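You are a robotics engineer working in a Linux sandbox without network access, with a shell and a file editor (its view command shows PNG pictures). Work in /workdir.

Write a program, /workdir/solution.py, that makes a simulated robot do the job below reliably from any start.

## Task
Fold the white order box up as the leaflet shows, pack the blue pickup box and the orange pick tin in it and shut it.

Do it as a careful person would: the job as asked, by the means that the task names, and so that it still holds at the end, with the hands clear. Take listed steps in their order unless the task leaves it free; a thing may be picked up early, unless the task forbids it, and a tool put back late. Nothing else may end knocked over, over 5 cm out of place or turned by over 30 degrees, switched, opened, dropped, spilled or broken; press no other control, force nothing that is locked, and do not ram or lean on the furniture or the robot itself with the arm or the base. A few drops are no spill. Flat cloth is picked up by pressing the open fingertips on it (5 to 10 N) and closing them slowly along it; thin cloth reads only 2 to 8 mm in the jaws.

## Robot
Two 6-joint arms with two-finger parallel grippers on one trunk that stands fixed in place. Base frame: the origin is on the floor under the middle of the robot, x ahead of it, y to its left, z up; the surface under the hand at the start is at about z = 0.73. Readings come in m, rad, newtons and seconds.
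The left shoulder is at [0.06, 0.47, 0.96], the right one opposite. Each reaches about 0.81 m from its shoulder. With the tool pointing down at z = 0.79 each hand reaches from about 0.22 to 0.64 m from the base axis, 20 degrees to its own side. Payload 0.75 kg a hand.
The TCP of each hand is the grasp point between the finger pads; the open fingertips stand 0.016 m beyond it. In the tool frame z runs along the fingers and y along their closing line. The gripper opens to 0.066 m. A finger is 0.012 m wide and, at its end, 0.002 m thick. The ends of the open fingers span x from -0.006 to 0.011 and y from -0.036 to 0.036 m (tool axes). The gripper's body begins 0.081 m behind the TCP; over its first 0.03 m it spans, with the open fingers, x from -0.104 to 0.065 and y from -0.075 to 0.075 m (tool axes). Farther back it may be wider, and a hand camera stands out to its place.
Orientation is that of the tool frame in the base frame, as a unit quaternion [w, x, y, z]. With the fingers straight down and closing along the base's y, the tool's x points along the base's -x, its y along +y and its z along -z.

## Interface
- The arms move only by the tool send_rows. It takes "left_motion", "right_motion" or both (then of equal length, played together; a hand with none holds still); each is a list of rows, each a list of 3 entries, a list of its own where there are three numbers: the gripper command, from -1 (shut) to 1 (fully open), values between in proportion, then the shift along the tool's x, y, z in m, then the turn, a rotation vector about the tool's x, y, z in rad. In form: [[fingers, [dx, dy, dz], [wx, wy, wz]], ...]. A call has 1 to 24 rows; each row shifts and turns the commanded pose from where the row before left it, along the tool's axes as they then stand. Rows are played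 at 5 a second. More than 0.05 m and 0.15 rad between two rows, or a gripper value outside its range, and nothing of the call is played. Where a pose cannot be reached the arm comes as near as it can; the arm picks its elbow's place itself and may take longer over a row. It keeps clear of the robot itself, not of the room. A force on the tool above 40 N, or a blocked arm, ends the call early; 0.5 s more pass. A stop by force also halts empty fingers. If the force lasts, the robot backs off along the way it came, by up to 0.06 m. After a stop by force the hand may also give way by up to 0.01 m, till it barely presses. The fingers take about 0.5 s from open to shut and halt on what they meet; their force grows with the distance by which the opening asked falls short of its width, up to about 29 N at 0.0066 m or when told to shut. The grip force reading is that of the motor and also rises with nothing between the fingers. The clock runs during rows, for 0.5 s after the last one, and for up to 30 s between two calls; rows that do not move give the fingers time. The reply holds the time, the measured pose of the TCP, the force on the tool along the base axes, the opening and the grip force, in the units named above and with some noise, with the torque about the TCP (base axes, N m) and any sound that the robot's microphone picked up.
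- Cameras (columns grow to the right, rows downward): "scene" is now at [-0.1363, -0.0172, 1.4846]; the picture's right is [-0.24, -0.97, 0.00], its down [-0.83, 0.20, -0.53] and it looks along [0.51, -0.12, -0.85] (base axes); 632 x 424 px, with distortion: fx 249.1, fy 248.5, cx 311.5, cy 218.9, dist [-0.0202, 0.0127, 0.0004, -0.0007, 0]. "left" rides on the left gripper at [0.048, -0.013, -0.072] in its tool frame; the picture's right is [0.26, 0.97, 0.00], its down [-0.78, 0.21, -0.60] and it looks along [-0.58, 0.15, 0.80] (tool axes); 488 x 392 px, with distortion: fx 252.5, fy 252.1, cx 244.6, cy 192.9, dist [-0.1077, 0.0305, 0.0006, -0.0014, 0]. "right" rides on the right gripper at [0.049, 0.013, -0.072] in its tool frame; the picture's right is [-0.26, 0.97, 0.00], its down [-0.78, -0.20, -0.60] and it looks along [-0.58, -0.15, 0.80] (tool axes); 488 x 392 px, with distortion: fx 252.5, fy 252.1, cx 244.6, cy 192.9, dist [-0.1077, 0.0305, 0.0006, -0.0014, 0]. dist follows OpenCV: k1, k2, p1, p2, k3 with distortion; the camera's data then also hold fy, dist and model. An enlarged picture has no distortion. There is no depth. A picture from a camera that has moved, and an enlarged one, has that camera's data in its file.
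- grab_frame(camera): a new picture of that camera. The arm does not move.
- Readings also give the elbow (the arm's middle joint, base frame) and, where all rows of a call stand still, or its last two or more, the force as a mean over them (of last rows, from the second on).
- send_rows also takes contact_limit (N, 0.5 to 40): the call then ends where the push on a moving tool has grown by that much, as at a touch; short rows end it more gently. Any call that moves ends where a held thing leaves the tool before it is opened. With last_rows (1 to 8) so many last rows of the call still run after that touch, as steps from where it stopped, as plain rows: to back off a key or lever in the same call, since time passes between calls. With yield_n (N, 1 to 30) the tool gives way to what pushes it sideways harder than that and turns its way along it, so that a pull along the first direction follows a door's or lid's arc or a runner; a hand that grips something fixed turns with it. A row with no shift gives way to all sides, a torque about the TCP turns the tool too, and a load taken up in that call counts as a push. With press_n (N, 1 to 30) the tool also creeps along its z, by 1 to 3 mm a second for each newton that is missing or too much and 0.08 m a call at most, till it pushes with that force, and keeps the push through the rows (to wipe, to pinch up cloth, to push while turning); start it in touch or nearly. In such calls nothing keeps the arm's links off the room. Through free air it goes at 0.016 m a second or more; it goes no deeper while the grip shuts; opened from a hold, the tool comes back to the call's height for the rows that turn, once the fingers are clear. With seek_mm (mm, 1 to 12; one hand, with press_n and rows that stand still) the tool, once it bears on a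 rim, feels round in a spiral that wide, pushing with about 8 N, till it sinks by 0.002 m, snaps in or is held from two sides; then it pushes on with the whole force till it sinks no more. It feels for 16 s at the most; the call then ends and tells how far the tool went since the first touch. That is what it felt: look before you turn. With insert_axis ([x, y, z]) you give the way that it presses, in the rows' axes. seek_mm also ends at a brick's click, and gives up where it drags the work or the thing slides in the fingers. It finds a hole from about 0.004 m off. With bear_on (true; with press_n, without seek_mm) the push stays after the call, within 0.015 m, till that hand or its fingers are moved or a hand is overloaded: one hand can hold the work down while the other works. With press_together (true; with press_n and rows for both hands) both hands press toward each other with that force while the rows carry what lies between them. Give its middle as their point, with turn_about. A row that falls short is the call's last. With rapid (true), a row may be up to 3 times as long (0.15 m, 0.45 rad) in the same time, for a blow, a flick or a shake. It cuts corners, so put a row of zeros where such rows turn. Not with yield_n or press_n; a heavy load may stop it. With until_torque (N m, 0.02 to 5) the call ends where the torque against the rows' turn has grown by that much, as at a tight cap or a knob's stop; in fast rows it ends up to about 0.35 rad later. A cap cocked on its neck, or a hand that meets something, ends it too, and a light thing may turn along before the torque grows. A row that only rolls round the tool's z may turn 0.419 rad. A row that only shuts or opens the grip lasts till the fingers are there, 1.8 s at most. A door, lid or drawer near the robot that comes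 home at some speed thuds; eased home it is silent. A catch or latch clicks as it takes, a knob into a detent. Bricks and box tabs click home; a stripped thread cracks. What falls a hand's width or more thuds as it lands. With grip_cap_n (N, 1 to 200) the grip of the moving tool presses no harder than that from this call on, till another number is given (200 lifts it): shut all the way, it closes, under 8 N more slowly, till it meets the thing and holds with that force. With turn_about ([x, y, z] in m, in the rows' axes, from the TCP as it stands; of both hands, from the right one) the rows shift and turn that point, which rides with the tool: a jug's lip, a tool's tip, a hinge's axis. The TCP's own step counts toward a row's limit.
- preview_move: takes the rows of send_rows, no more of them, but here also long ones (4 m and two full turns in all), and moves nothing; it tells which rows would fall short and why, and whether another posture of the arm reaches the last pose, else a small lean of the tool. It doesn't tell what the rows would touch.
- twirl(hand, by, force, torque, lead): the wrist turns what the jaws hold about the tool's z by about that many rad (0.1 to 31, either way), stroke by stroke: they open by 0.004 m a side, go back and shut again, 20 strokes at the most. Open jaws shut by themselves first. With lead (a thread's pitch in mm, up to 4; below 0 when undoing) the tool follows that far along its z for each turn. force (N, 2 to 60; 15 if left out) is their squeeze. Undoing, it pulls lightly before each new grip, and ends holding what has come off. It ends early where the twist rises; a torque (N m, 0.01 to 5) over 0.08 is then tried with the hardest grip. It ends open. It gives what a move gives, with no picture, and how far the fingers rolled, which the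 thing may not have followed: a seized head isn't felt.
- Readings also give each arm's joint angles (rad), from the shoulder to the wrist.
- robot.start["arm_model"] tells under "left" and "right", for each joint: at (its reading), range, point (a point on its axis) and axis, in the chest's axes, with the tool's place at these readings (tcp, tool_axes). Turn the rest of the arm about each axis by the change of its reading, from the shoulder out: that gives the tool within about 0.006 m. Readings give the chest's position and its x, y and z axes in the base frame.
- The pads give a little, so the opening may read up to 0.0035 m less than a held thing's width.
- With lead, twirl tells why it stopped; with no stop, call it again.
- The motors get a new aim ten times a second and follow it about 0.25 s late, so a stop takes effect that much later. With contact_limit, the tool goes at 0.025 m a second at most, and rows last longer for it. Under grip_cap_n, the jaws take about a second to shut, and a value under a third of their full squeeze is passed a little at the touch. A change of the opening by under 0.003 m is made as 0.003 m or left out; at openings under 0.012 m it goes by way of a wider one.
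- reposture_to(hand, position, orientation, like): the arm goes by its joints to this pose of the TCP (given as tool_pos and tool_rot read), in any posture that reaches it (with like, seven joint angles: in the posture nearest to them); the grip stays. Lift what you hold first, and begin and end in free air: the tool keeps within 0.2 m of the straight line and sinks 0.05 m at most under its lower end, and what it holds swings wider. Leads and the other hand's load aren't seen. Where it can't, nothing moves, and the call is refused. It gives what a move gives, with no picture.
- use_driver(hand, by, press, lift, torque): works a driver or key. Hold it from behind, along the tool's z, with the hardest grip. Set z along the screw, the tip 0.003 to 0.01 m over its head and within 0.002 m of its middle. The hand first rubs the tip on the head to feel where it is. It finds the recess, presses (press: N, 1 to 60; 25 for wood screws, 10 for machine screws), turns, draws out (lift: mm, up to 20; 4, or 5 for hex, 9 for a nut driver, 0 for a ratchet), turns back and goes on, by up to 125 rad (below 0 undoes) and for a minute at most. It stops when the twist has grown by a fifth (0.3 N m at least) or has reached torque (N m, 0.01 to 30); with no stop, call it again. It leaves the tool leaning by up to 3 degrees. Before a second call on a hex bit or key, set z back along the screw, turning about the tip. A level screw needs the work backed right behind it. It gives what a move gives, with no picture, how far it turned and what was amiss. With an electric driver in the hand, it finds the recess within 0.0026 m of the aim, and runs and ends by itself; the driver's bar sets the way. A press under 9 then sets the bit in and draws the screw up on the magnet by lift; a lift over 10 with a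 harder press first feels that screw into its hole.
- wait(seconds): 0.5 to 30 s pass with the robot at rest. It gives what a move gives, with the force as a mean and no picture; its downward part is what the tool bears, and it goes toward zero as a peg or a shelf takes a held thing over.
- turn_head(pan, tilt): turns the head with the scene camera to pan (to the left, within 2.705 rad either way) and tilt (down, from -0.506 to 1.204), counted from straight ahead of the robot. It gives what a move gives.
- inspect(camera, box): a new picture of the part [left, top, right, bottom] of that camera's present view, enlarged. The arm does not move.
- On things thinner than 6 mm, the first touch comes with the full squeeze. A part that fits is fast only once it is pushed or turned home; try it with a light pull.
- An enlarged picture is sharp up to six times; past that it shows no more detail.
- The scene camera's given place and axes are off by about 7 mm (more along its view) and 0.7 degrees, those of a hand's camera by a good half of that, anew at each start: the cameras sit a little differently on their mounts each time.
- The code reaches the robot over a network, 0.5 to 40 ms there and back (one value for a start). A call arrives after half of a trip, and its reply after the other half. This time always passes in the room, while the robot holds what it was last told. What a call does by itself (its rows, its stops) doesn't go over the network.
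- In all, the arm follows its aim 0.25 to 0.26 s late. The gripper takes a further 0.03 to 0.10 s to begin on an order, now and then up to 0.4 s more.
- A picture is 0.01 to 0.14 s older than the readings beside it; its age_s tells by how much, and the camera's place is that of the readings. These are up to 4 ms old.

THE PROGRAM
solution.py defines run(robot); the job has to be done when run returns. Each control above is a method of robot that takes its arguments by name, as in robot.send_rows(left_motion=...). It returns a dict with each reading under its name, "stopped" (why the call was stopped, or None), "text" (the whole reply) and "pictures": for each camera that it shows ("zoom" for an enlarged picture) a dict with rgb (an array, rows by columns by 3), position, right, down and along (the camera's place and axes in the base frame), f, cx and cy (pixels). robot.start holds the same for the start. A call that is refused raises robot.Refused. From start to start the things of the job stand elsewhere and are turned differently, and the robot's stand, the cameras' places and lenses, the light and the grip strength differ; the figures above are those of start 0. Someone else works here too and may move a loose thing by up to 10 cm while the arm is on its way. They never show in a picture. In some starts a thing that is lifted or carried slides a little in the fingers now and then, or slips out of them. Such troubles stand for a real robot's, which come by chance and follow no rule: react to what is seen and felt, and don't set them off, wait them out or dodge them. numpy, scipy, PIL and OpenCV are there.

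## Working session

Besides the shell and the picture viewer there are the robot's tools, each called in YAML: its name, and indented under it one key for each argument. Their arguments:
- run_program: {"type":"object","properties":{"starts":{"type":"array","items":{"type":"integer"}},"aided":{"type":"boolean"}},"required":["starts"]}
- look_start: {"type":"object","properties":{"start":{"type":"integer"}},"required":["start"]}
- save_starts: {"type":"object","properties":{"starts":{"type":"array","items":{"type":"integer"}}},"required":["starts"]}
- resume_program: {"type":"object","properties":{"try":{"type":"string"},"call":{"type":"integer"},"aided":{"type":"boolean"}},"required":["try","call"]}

Start 0 reads:
time_s: 0.0
left_tool_pos: [0.3906, 0.146, 0.9668]
left_tool_rot: [-0.008, 0.003, 1.0, 0.008]
left_wrist_force: [0.6, 0.0, 0.2]
left_torque: [-0.03, -0.02, -0.01]
left_opening: 0.066
left_grasp_force: 0.2
left_joint angles: [0.775, 0.398, 0.0, 1.33, 0.0, 1.436, 0.77]
left_elbow: [0.1822, 0.35, 1.214]
right_tool_pos: [0.4555, -0.2611, 0.9594]
right_tool_rot: [-0.01, -0.001, 1.0, -0.005]
right_wrist_force: [0.1, 0.6, -0.3]
right_torque: [-0.03, 0.06, 0.01]
right_opening: 0.066
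right_grasp_force: 0.1
right_joint angles: [0.487, 0.349, 0.0, 1.431, 0.0, 1.384, 0.483]
right_elbow: [0.2001, -0.3962, 1.222]
chest position: [-0.0001, 0.0, 0.9599]
chest axes: [[1.0, -0.0002, 0.0], [0.0002, 1.0, 0.0], [0.0, 0.0, 1.0]]
head pan, tilt: [-0.239, 1.018]
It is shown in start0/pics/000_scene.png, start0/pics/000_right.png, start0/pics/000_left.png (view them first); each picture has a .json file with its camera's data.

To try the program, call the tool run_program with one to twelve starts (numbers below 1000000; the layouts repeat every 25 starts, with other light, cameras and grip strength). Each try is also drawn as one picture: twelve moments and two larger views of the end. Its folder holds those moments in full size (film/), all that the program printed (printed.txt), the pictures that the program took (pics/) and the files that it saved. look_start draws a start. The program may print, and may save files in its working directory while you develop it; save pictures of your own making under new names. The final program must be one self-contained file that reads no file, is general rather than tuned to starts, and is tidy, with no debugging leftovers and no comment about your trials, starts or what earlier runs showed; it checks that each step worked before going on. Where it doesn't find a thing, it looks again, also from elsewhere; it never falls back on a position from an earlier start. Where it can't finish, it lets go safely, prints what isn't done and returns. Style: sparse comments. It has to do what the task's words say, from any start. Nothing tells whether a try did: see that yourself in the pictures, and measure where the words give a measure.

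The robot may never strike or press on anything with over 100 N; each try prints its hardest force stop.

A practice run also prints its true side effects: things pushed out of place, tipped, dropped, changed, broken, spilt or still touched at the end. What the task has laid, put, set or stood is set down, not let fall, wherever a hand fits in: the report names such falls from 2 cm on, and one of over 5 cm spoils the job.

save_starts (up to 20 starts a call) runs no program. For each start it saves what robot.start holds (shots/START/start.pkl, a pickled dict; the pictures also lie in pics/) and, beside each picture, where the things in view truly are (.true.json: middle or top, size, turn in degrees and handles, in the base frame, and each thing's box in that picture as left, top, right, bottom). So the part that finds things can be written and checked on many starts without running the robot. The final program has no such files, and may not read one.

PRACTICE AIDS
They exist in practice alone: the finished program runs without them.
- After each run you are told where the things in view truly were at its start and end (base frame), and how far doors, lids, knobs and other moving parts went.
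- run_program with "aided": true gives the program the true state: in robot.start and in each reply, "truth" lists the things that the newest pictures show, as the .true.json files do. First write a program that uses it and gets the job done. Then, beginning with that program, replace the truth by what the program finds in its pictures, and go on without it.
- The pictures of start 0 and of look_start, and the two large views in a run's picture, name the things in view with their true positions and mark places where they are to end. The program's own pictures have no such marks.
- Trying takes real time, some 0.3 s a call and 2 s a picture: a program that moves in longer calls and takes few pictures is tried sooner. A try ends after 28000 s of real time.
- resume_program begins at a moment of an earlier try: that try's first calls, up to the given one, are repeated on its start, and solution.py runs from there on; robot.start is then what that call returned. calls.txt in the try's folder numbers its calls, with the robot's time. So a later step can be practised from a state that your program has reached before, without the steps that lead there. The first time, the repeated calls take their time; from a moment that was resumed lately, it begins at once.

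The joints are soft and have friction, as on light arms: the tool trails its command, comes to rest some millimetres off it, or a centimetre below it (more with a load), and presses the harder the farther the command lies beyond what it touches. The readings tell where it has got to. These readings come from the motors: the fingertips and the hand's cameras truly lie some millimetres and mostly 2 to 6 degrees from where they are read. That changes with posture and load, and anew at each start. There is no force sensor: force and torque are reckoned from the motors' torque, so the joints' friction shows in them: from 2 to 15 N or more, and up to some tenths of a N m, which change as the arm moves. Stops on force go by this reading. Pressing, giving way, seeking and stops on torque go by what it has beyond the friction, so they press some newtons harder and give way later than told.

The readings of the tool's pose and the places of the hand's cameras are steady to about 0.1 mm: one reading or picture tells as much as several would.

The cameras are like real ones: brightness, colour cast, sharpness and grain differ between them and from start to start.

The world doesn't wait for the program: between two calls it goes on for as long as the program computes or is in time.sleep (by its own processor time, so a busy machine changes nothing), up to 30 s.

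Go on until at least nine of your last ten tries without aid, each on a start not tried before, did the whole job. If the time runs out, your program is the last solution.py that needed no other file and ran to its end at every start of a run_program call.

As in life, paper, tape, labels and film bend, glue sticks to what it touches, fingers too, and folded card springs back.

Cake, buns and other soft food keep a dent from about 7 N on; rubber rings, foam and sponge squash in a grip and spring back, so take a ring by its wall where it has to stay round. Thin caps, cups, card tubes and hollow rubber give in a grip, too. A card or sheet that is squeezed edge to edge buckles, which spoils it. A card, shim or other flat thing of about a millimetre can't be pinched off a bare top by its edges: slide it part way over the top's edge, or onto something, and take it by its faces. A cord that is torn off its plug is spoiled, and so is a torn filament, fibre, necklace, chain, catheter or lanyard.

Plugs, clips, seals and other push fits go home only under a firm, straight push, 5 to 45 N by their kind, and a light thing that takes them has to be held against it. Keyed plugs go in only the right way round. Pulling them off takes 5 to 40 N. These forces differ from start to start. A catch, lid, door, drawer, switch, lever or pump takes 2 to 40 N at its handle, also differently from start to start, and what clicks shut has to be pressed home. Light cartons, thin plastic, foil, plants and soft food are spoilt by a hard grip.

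```bash
cd /workdir; ls -laR . | head -50; cat start0/pics/*.json; nproc; free -g; python3 --version
```

```text
.:
total 16
drwxr-xr-x  4 agent agent 4096 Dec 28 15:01 .
drwxr-xr-x 22 root  root  4096 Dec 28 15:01 ..
drwxr-xr-x  2 agent agent 4096 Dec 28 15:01 pics
drwxr-xr-x  3 agent agent 4096 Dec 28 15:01 start0

./pics:
total 8
drwxr-xr-x 2 agent agent 4096 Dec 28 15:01 .
drwxr-xr-x 4 agent agent 4096 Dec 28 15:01 ..

./start0:
total 12
drwxr-xr-x 3 agent agent 4096 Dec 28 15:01 .
drwxr-xr-x 4 agent agent 4096 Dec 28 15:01 ..
drwxr-xr-x 2 agent agent 4096 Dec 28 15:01 pics

./start0/pics:
total 992
drwxr-xr-x 2 agent agent   4096 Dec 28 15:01 .
drwxr-xr-x 3 agent agent   4096 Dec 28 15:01 ..
-rw-r--r-- 1 agent agent    277 Jan  1  1970 000_left.json
-rw-r--r-- 1 agent agent 293208 Jan  1  1970 000_left.png
-rw-r--r-- 1 agent agent    279 Jan  1  1970 000_right.json
-rw-r--r-- 1 agent agent 302987 Jan  1  1970 000_right.png
-rw-r--r-- 1 agent agent    280 Jan  1  1970 000_scene.json
-rw-r--r-- 1 agent agent 396509 Jan  1  1970 000_scene.png
{"position": [0.3426, 0.1326, 1.0387], "right": [-0.2527, 0.9674, 0.0195], "down": [0.7856, 0.1933, 0.5877], "along": [0.5648, 0.1638, -0.8088], "f": 252.5, "cx": 244.6, "cy": 192.9, "fy": 252.1, "dist": [-0.1077, 0.0305, 0.0006, -0.0014, 0], "model": "radial", "age_s": 0.053}{"position": [0.4081, -0.2472, 1.0318], "right": [0.2525, 0.9675, -0.0154], "down": [0.7879, -0.1963, 0.5837], "along": [0.5617, -0.1595, -0.8118], "f": 252.5, "cx": 244.6, "cy": 192.9, "fy": 252.1, "dist": [-0.1077, 0.0305, 0.0006, -0.0014, 0], "model": "radial", "age_s": 0.03}{"position": [-0.1363, -0.0172, 1.4846], "right": [-0.2367, -0.9716, 0.0], "down": [-0.8267, 0.2014, -0.5253], "along": [0.5104, -0.1243, -0.8509], "f": 249.1, "cx": 311.5, "cy": 218.9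, "fy": 248.5, "dist": [-0.0202, 0.0127, 0.0004, -0.0007, 0], "model": "radial", "age_s": 0.042}2
               total        used        free      shared  buff/cache   available
Mem:               3           0           3           0           0           3
Swap:              0           0           0
Python 3.13.15
```

View /workdir/start0/pics/000_scene.png

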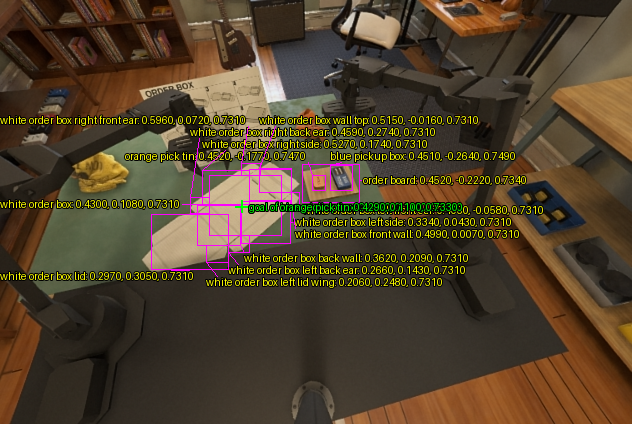

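View /workdir/start0/pics/000_right.png

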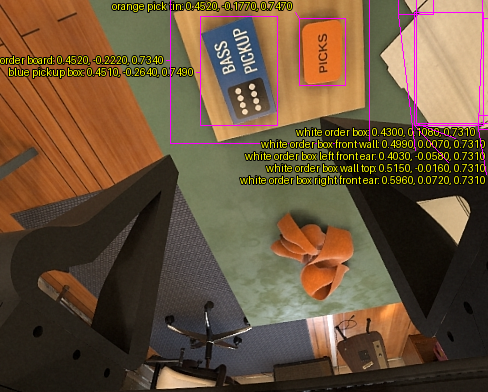

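View /workdir/start0/pics/000_left.png

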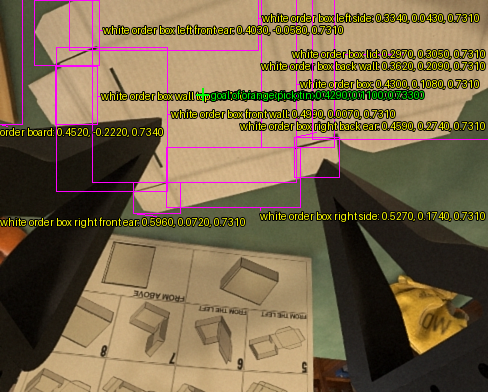

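save_starts:
  starts: [0,1,2,3,4,5,6,7,8,9,10,11,12]

```text
shots/0: start.pkl, pics/000_scene.true.json, pics/000_right.true.json, pics/000_left.true.json
shots/1: start.pkl, pics/000_scene.true.json, pics/000_right.true.json, pics/000_left.true.json
shots/2: start.pkl, pics/000_scene.true.json, pics/000_right.true.json, pics/000_left.true.json
shots/3: start.pkl, pics/000_scene.true.json, pics/000_right.true.json, pics/000_left.true.json
shots/4: start.pkl, pics/000_scene.true.json, pics/000_right.true.json, pics/000_left.true.json
shots/5: start.pkl, pics/000_scene.true.json, pics/000_right.true.json, pics/000_left.true.json
shots/6: start.pkl, pics/000_scene.true.json, pics/000_right.true.json, pics/000_left.true.json
shots/7: start.pkl, pics/000_scene.true.json, pics/000_right.true.json, pics/000_left.true.json
shots/8: start.pkl, pics/000_scene.true.json, pics/000_right.true.json, pics/000_left.true.json
shots/9: start.pkl, pics/000_scene.true.json, pics/000_right.true.json, pics/000_left.true.json
shots/10: start.pkl, pics/000_scene.true.json, pics/000_right.true.json, pics/000_left.true.json
shots/11: start.pkl, pics/000_scene.true.json, pics/000_right.true.json, pics/000_left.true.json
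shots/12: start.pkl, pics/000_scene.true.json, pics/000_right.true.json, pics/000_left.true.json
```

save_starts:
  starts: [13,14,15,16,17,18,19,20,21,22,23,24]

```text
shots/13: start.pkl, pics/000_scene.true.json, pics/000_right.true.json, pics/000_left.true.json
shots/14: start.pkl, pics/000_scene.true.json, pics/000_right.true.json, pics/000_left.true.json
shots/15: start.pkl, pics/000_scene.true.json, pics/000_right.true.json, pics/000_left.true.json
shots/16: start.pkl, pics/000_scene.true.json, pics/000_right.true.json, pics/000_left.true.json
shots/17: start.pkl, pics/000_scene.true.json, pics/000_right.true.json, pics/000_left.true.json
shots/18: start.pkl, pics/000_scene.true.json, pics/000_right.true.json, pics/000_left.true.json
shots/19: start.pkl, pics/000_scene.true.json, pics/000_right.true.json, pics/000_left.true.json
shots/20: start.pkl, pics/000_scene.true.json, pics/000_right.true.json, pics/000_left.true.json
shots/21: start.pkl, pics/000_scene.true.json, pics/000_right.true.json, pics/000_left.true.json
shots/22: start.pkl, pics/000_scene.true.json, pics/000_right.true.json, pics/000_left.true.json
shots/23: start.pkl, pics/000_scene.true.json, pics/000_right.true.json, pics/000_left.true.json
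shots/24: start.pkl, pics/000_scene.true.json, pics/000_right.true.json, pics/000_left.true.json
```

```bash
cd /workdir; ls shots/0 shots/0/pics; cat shots/0/pics/000_scene.true.json; python3 -c "
import pickle
d=pickle.load(open('shots/0/start.pkl','rb'))
for k,v in d.items():
    if k=='pictures':
        for c,p in v.items(): print(c,{a:(b if a!='rgb' else b.shape) for a,b in p.items()})
    else: print(k,':',v)
"; pip list 2>/dev/null
```

```text
shots/0:
pics
start.pkl

shots/0/pics:
000_left.json
000_left.png
000_left.true.json
000_right.json
000_right.png
000_right.true.json
000_scene.json
000_scene.png
000_scene.true.json
{"time_s": 0.0, "things": [{"name": "white order box", "centre": [0.43, 0.108, 0.731], "size": [0.183, 0.193, 0.003], "yaw": 34.0, "tilt": 0, "foot_top_z": [0.73, 0.733], "box": [209, 175, 281, 235]}, {"name": "blue pickup box", "centre": [0.451, -0.264, 0.749], "size": [0.1, 0.052, 0.021], "yaw": -178.0, "tilt": 0, "foot_top_z": [0.739, 0.76], "box": [330, 165, 352, 190]}, {"name": "white order box inside", "top": [0.429, 0.11, 0.733], "size": [0.156, 0.156], "yaw": 34.0}, {"name": "orange pick tin", "centre": [0.452, -0.177, 0.747], "size": [0.059, 0.041, 0.017], "yaw": 174.0, "tilt": 0, "foot_top_z": [0.739, 0.756], "box": [312, 175, 325, 190]}, {"name": "order board", "centre": [0.452, -0.222, 0.734], "size": [0.15, 0.19, 0.009], "yaw": 179.0, "tilt": 0, "foot_top_z": [0.73, 0.739], "box": [302, 164, 359, 202]}, {"name": "white order box back wall", "centre": [0.362, 0.209, 0.731], "moves": "turns", "axis": [0.83, 0.56, 0.0], "pivot": [0.376, 0.188, 0.731], "now": -0.0, "shut_open": [90.0, 0.0], "box": [197, 205, 240, 245]}, {"name": "white order box left side", "centre": [0.334, 0.043, 0.731], "moves": "turns", "axis": [-0.56, 0.83, 0.0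], "pivot": [0.355, 0.057, 0.731], "now": 0.0, "shut_open": [90.0, 0.0], "box": [241, 201, 290, 243]}, {"name": "white order box left back ear", "centre": [0.266, 0.143, 0.731], "handles": [[0.262, 0.167, 0.731]], "moves": "turns", "axis": [0.83, 0.56, 0.0], "pivot": [0.281, 0.12, 0.731], "now": 0.0, "shut_open": [90.0, 0.0], "box": [228, 235, 249, 252]}, {"name": "white order box right side", "centre": [0.527, 0.174, 0.731], "moves": "turns", "axis": [0.56, -0.83, 0.0], "pivot": [0.506, 0.16, 0.731], "now": 0.0, "shut_open": [90.0, 0.0], "box": [202, 170, 249, 204]}, {"name": "white order box right back ear", "centre": [0.459, 0.274, 0.731], "handles": [[0.443, 0.289, 0.731]], "moves": "turns", "axis": [0.83, 0.56, 0.0], "pivot": [0.475, 0.251, 0.731], "now": 0.0, "shut_open": [90.0, 0.0], "box": [190, 197, 209, 213]}, {"name": "white order box front wall", "centre": [0.499, 0.007, 0.731], "moves": "turns", "axis": [-0.83, -0.56, 0.0], "pivot": [0.485, 0.028, 0.731], "now": -0.0, "shut_open": [90.0, 0.0], "box": [249, 169, 291, 200]}, {"name": "white order box lid", "centre": [0.297, 0.305, 0.731], "moves": "turns", "axis": [0.83, 0.56, 0.0], "pivot": [0.348, 0.23, 0.731], "now": -0.0, "shut_open": [90.0, 0.0], "box": [151, 214, 228, 269]}, {"name": "white order box left front ear", "centre": [0.403, -0.058, 0.731], "handles": [[0.424, -0.072, 0.731]], "moves": "turns", "axis": [-0.83, -0.56, 0.0], "pivot": [0.386, -0.035, 0.731], "now": -0.0, "shut_open": [90.0, 0.0], "box": [281, 192, 299, 209]}, {"name": "white order box wall top", "centre": [0.515, -0.016, 0.731], "moves": "turns", "axis": [-0.83, -0.56, 0.0], "pivot": [0.513, -0.013, 0.731], "now": -0.0, "shut_open": [90.0, 0.0], "box": [259, 168, 291, 192]}, {"name": "white order box left lid wing", "centre": [0.206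, 0.248, 0.731], "handles": [[0.188, 0.25, 0.731]], "moves": "turns", "axis": [-0.56, 0.83, 0.0], "pivot": [0.225, 0.257, 0.731], "now": 0.0, "shut_open": [90.0, 0.0], "box": [206, 245, 228, 262]}, {"name": "white order box right front ear", "centre": [0.596, 0.072, 0.731], "handles": [[0.605, 0.051, 0.731]], "moves": "turns", "axis": [-0.83, -0.56, 0.0], "pivot": [0.58, 0.097, 0.731], "now": -0.0, "shut_open": [90.0, 0.0], "box": [241, 163, 260, 175]}]}stopped : None
text : time_s: 0.0
left_tool_pos: [0.3906, 0.146, 0.9668]
left_tool_rot: [-0.008, 0.003, 1.0, 0.008]
left_wrist_force: [0.6, 0.0, 0.2]
left_torque: [-0.03, -0.02, -0.01]
left_opening: 0.066
left_grasp_force: 0.2
left_joint angles: [0.775, 0.398, 0.0, 1.33, 0.0, 1.436, 0.77]
left_elbow: [0.1822, 0.35, 1.214]
right_tool_pos: [0.4555, -0.2611, 0.9594]
right_tool_rot: [-0.01, -0.001, 1.0, -0.005]
right_wrist_force: [0.1, 0.6, -0.3]
right_torque: [-0.03, 0.06, 0.01]
right_opening: 0.066
right_grasp_force: 0.1
right_joint angles: [0.487, 0.349, 0.0, 1.431, 0.0, 1.384, 0.483]
right_elbow: [0.2001, -0.3962, 1.222]
chest position: [-0.0001, 0.0, 0.9599]
chest axes: [[1.0, -0.0002, 0.0], [0.0002, 1.0, 0.0], [0.0, 0.0, 1.0]]
head pan, tilt: [-0.239, 1.018]
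time_s : 0.0
left_tool_pos : [0.3906, 0.146, 0.9668]
left_tool_rot : [-0.008, 0.003, 1.0, 0.008]
left_wrist_force : [0.6, 0.0, 0.2]
left_torque : [-0.03, -0.02, -0.01]
left_opening : 0.066
left_grasp_force : 0.2
left_joint angles : [0.775, 0.398, 0.0, 1.33, 0.0, 1.436, 0.77]
left_elbow : [0.1822, 0.35, 1.214]
right_tool_pos : [0.4555, -0.2611, 0.9594]
right_tool_rot : [-0.01, -0.001, 1.0, -0.005]
right_wrist_force : [0.1, 0.6, -0.3]
right_torque : [-0.03, 0.06, 0.01]
right_opening : 0.066
right_grasp_force : 0.1
right_joint angles : [0.487, 0.349, 0.0, 1.431, 0.0, 1.384, 0.483]
right_elbow : [0.2001, -0.3962, 1.222]
chest position : [-0.0001, 0.0, 0.9599]
chest axes : [[1.0, -0.0002, 0.0], [0.0002, 1.0, 0.0], [0.0, 0.0, 1.0]]
head pan, tilt : [-0.239, 1.018]
scene {'position': array([-0.1363, -0.0172,  1.4846]), 'right': array([-0.2367, -0.9716,  0.    ]), 'down': array([-0.8267,  0.2014, -0.5253]), 'along': array([ 0.5104, -0.1243, -0.8509]), 'f': 249.1, 'cx': 311.5, 'cy': 218.9, 'fy': 248.5, 'dist': array([-0.0202,  0.0127,  0.0004, -0.0007,  0.    ]), 'model': 'radial', 'age_s': 0.042, 'rgb': (424, 632, 3)}
right {'position': array([ 0.4081, -0.2472,  1.0318]), 'right': array([ 0.2525,  0.9675, -0.0154]), 'down': array([ 0.7879, -0.1963,  0.5837]), 'along': array([ 0.5617, -0.1595, -0.8118]), 'f': 252.5, 'cx': 244.6, 'cy': 192.9, 'fy': 252.1, 'dist': array([-0.1077,  0.0305,  0.0006, -0.0014,  0.    ]), 'model': 'radial', 'age_s': 0.03, 'rgb': (392, 488, 3)}
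left {'position': array([0.3426, 0.1326, 1.0387]), 'right': array([-0.2527,  0.9674,  0.0195]), 'down': array([0.7856, 0.1933, 0.5877]), 'along': array([ 0.5648,  0.1638, -0.8088]), 'f': 252.5, 'cx': 244.6, 'cy': 192.9, 'fy': 252.1, 'dist': array([-0.1077,  0.0305,  0.0006, -0.0014,  0.    ]), 'model': 'radial', 'age_s': 0.053, 'rgb': (392, 488, 3)}
arm_model : {'left': {'at': [0.77545, 0.39759, 0.0, 1.33081, 0.0, 1.43658, 0.77021], 'range': [[-3.05433, 3.05433], [-1.81514, 1.22173], [0.0, 0.0], [0.03491, 3.10669], [-3.05433, 3.05433], [-1.8326, 2.19911], [-3.05433, 3.05433]], 'point': [[0.06, 0.47, -0.0481], [0.06, 0.47, 0.0], [0.06, 0.47, 0.0], [0.1822, 0.3503, 0.2535], [0.3232, 0.212, 0.2222], [0.3938, 0.1429, 0.2065], [0.392, 0.1446, 0.1017]], 'axis': [[0.0, 0.0, -1.0], [0.7, 0.7142, 0.0], [0.0, 0.0, 0.0], [0.7, 0.7142, 0.0], [-0.7053, 0.6913, 0.1569], [0.7, 0.7142, 0.0], [0.0166, -0.0163, 0.9997]], 'slides': [False, False, False, False, False, False, False], 'tcp': [0.3905, 0.1461, 0.0068], 'tool_axes': [[-0.9999, 0.0042, 0.0159], [0.0044, 0.9999, 0.0163], [-0.0158, 0.0163, -0.9997]]}, 'right': {'at': [0.48625, 0.34872, 0.0, 1.43169, 0.0, 1.38405, 0.48293], 'range': [[-3.05433, 3.05433], [-1.81514, 1.22173], [0.0, 0.0], [0.03491, 3.10669], [-3.05433, 3.05433], [-1.8326, 2.19911], [-3.05433, 3.05433]], 'point': [[0.06, -0.47, -0.048], [0.06, -0.47, 0.0], [0.06, -0.47, 0.0], [0.2001, -0.3959, 0.2616], [0.3731, -0.3045, 0.22], [0.4595, -0.2588, 0.1992], [0.4574, -0.2599, 0.0944]], 'axis': [[0.0, 0.0, 1.0], [-0.4673, 0.8841, 0.0], [0.0, 0.0, 0.0], [-0.4673, 0.8841, 0.0], [0.8647, 0.4571, -0.2081], [-0.4673, 0.8841, 0.0001], [-0.0203, -0.0106, -0.9997]], 'slides': [False, False, False, False, False, False, False], 'tcp': [0.4556, -0.2609, -0.0005], 'tool_axes': [[-0.9998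, -0.0024, 0.0195], [-0.0026, 0.9999, -0.0106], [-0.0195, -0.0106, -0.9998]]}}
```

```bash
cd /workdir; mkdir -p v; python3 -c "
import pickle, cv2, numpy as np
ims=[]
for s in range(25):
    d=pickle.load(open(f'shots/{s}/start.pkl','rb'))
    im=d['pictures']['scene']['rgb'][60:330,100:460].copy()
    cv2.putText(im,str(s),(5,20),0,0.7,(255,255,0),2)
    ims.append(im)
g=np.vstack([np.hstack(ims[i*5:i*5+5]) for i in range(5)])
cv2.imwrite('v/all.png',g[...,::-1])
d=pickle.load(open(f'shots/0/start.pkl','rb'))
cv2.imwrite('v/s0.png',cv2.resize(d['pictures']['scene']['rgb'],None,fx=2.5,fy=2.5,interpolation=cv2.INTER_CUBIC)[...,::-1])
cv2.imwrite('v/l0.png',cv2.resize(d['pictures']['left']['rgb'][::-1,::-1],None,fx=2.5,fy=2.5,interpolation=cv2.INTER_CUBIC)[...,::-1])
import json
for s in range(25):
    t=json.load(open(f'shots/{s}/pics/000_scene.true.json'))['things']
    T={x['name']:x for x in t}
    print(s,[(n[:6],T[n].get('centre'),T[n].get('size'),T[n].get('yaw')) for n in ['white order box','blue pickup box','orange pick tin'] if n in T], T.get('white order box inside',{}).get('size'))
print(set(x['name'] for s in range(25) for c in ['scene','left','right'] for x in json.load(open(f'shots/{s}/pics/000_{c}.true.json'))['things']))
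"; python3 -c "import scipy, cv2, PIL; print(scipy.__version__, cv2.__version__, PIL.__version__)"; python3 -c "import mujoco"; python3 -c "import matplotlib"; python3 -c "import sklearn"; python3 -c "import torch"; which gcc
```

```text
0 [('white ', [0.43, 0.108, 0.731], [0.183, 0.193, 0.003], 34.0), ('blue p', [0.451, -0.264, 0.749], [0.1, 0.052, 0.021], -178.0), ('orange', [0.452, -0.177, 0.747], [0.059, 0.041, 0.017], 174.0)] [0.156, 0.156]
1 [('white ', [0.33, 0.038, 0.731], [0.183, 0.193, 0.003], 33.0), ('blue p', [0.468, -0.269, 0.749], [0.1, 0.052, 0.021], 49.0), ('orange', [0.53, -0.33, 0.747], [0.059, 0.041, 0.017], 41.0)] [0.156, 0.156]
2 [('white ', [0.447, 0.052, 0.731], [0.183, 0.193, 0.003], -11.0), ('blue p', [0.461, -0.251, 0.749], [0.1, 0.052, 0.021], 5.0), ('orange', [0.465, -0.338, 0.747], [0.059, 0.041, 0.017], -3.0)] [0.156, 0.156]
3 [('white ', [0.342, 0.038, 0.731], [0.183, 0.193, 0.003], -3.0), ('blue p', [0.376, -0.282, 0.749], [0.1, 0.052, 0.021], -42.0), ('orange', [0.314, -0.343, 0.747], [0.059, 0.041, 0.017], -50.0)] [0.156, 0.156]
4 [('white ', [0.418, 0.097, 0.731], [0.183, 0.193, 0.003], 10.0), ('blue p', [0.538, -0.286, 0.749], [0.1, 0.052, 0.021], -108.0), ('orange', [0.457, -0.255, 0.747], [0.059, 0.041, 0.017], -116.0)] [0.156, 0.156]
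5 [('white ', [0.374, 0.094, 0.731], [0.183, 0.193, 0.003], -9.0), ('blue p', [0.348, -0.271, 0.749], [0.1, 0.052, 0.021], 121.0), ('orange', [0.425, -0.23, 0.747], [0.059, 0.041, 0.017], 113.0)] [0.156, 0.156]
6 [('white ', [0.338, 0.091, 0.731], [0.183, 0.193, 0.003], -17.0), ('blue p', [0.361, -0.286, 0.749], [0.1, 0.052, 0.021], -136.0), ('orange', [0.304, -0.221, 0.747], [0.059, 0.041, 0.017], -144.0)] [0.156, 0.156]
7 [('white ', [0.397, 0.139, 0.731], [0.183, 0.193, 0.003], -2.0), ('blue p', [0.502, -0.225, 0.749], [0.1, 0.052, 0.021], 17.0), ('orange', [0.523, -0.309, 0.747], [0.059, 0.041, 0.017], 9.0)] [0.156, 0.156]
8 [('white ', [0.321, 0.137, 0.731], [0.183, 0.193, 0.003], 13.0), ('blue p', [0.464, -0.274, 0.749], [0.1, 0.052, 0.021], -131.0), ('orange', [0.402, -0.214, 0.747], [0.059, 0.041, 0.017], -139.0)] [0.156, 0.156]
9 [('white ', [0.464, 0.083, 0.731], [0.183, 0.193, 0.003], -8.0), ('blue p', [0.602, -0.294, 0.749], [0.1, 0.052, 0.021], -150.0), ('orange', [0.563, -0.217, 0.747], [0.059, 0.041, 0.017], -158.0)] [0.156, 0.156]
10 [('white ', [0.447, 0.113, 0.731], [0.183, 0.193, 0.003], 2.0), ('blue p', [0.499, -0.257, 0.749], [0.1, 0.052, 0.021], -179.0), ('orange', [0.501, -0.17, 0.747], [0.059, 0.041, 0.017], 173.0)] [0.156, 0.156]
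11 [('white ', [0.395, 0.106, 0.731], [0.183, 0.193, 0.003], 29.0), ('blue p', [0.658, -0.183, 0.749], [0.1, 0.052, 0.021], -162.0), ('orange', [0.636, -0.099, 0.747], [0.059, 0.041, 0.017], -170.0)] [0.156, 0.156]
12 [('white ', [0.404, 0.08, 0.731], [0.183, 0.193, 0.003], 20.0), ('blue p', [0.461, -0.291, 0.749], [0.1, 0.052, 0.021], 123.0), ('orange', [0.536, -0.248, 0.747], [0.059, 0.041, 0.017], 115.0)] [0.156, 0.156]
13 [('white ', [0.442, 0.041, 0.731], [0.183, 0.193, 0.003], -17.0), ('blue p', [0.422, -0.302, 0.749], [0.1, 0.052, 0.021], -22.0), ('orange', [0.385, -0.38, 0.747], [0.059, 0.041, 0.017], -30.0)] [0.156, 0.156]
14 [('white ', [0.416, 0.069, 0.731], [0.183, 0.193, 0.003], -7.0), ('blue p', [0.453, -0.248, 0.749], [0.1, 0.052, 0.021], 21.0), ('orange', [0.48, -0.33, 0.747], [0.059, 0.041, 0.017], 13.0)] [0.156, 0.156]
15 [('white ', [0.453, 0.127, 0.731], [0.183, 0.193, 0.003], -6.0), ('blue p', [0.388, -0.248, 0.749], [0.1, 0.052, 0.021], 149.0), ('orange', [0.437, -0.176, 0.747], [0.059, 0.041, 0.017], 141.0)] [0.156, 0.156]
16 [('white ', [0.442, 0.045, 0.731], [0.183, 0.193, 0.003], -3.0), ('blue p', [0.517, -0.267, 0.749], [0.1, 0.052, 0.021], 10.0), ('orange', [0.528, -0.353, 0.747], [0.059, 0.041, 0.017], 2.0)] [0.156, 0.156]
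17 [('white ', [0.387, 0.028, 0.731], [0.183, 0.193, 0.003], 10.0), ('blue p', [0.446, -0.284, 0.749], [0.1, 0.052, 0.021], 40.0), ('orange', [0.498, -0.353, 0.747], [0.059, 0.041, 0.017], 32.0)] [0.156, 0.156]
18 [('white ', [0.374, 0.107, 0.731], [0.183, 0.193, 0.003], -21.0), ('blue p', [0.51, -0.252, 0.749], [0.1, 0.052, 0.021], -117.0), ('orange', [0.435, -0.209, 0.747], [0.059, 0.041, 0.017], -125.0)] [0.156, 0.156]
19 [('white ', [0.341, 0.061, 0.731], [0.183, 0.193, 0.003], 12.0), ('blue p', [0.416, -0.263, 0.749], [0.1, 0.052, 0.021], -26.0), ('orange', [0.375, -0.339, 0.747], [0.059, 0.041, 0.017], -34.0)] [0.156, 0.156]
20 [('white ', [0.379, 0.021, 0.731], [0.183, 0.193, 0.003], 0.0), ('blue p', [0.425, -0.25, 0.749], [0.1, 0.052, 0.021], -2.0), ('orange', [0.418, -0.337, 0.747], [0.059, 0.041, 0.017], -10.0)] [0.156, 0.156]
21 [('white ', [0.407, 0.057, 0.731], [0.183, 0.193, 0.003], 9.0), ('blue p', [0.437, -0.261, 0.749], [0.1, 0.052, 0.021], 71.0), ('orange', [0.517, -0.294, 0.747], [0.059, 0.041, 0.017], 63.0)] [0.156, 0.156]
22 [('white ', [0.467, 0.078, 0.731], [0.183, 0.193, 0.003], -15.0), ('blue p', [0.374, -0.303, 0.749], [0.1, 0.052, 0.021], 64.0), ('orange', [0.451, -0.345, 0.747], [0.059, 0.041, 0.017], 56.0)] [0.156, 0.156]
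23 [('white ', [0.407, 0.106, 0.731], [0.183, 0.193, 0.003], 15.0), ('blue p', [0.458, -0.27, 0.749], [0.1, 0.052, 0.021], 140.0), ('orange', [0.518, -0.207, 0.747], [0.059, 0.041, 0.017], 132.0)] [0.156, 0.156]
24 [('white ', [0.432, 0.08, 0.731], [0.183, 0.193, 0.003], 7.0), ('blue p', [0.514, -0.272, 0.749], [0.1, 0.052, 0.021], 134.0), ('orange', [0.58, -0.215, 0.747], [0.059, 0.041, 0.017], 126.0)] [0.156, 0.156]
{'white order box wall top', 'white order box right side', 'white order box lid', 'blue pickup box', 'white order box left front ear', 'white order box inside', 'white order box left side', 'white order box front wall', 'white order box inner wall', 'order board', 'white order box left lid wing', 'orange cloth', 'white order box right front ear', 'orange pick tin', 'white order box right back ear', 'white order box right lid wing', 'white order box', 'white order box back wall', 'white order box left back ear'}
1.16.1 4.12.0 12.3.0Traceback (most recent call last):
  File "<string>", line 1, in <module>
    import matplotlib
ModuleNotFoundError: No module named 'matplotlib'
Traceback (most recent call last):
  File "<string>", line 1, in <module>
    import sklearn
ModuleNotFoundError: No module named 'sklearn'
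Traceback (most recent call last):
  File "<string>", line 1, in <module>
    import torch
ModuleNotFoundError: No module named 'torch'
which: no gcc in (/usr/local/sbin:/usr/local/bin:/usr/sbin:/usr/bin:/sbin:/bin)
```

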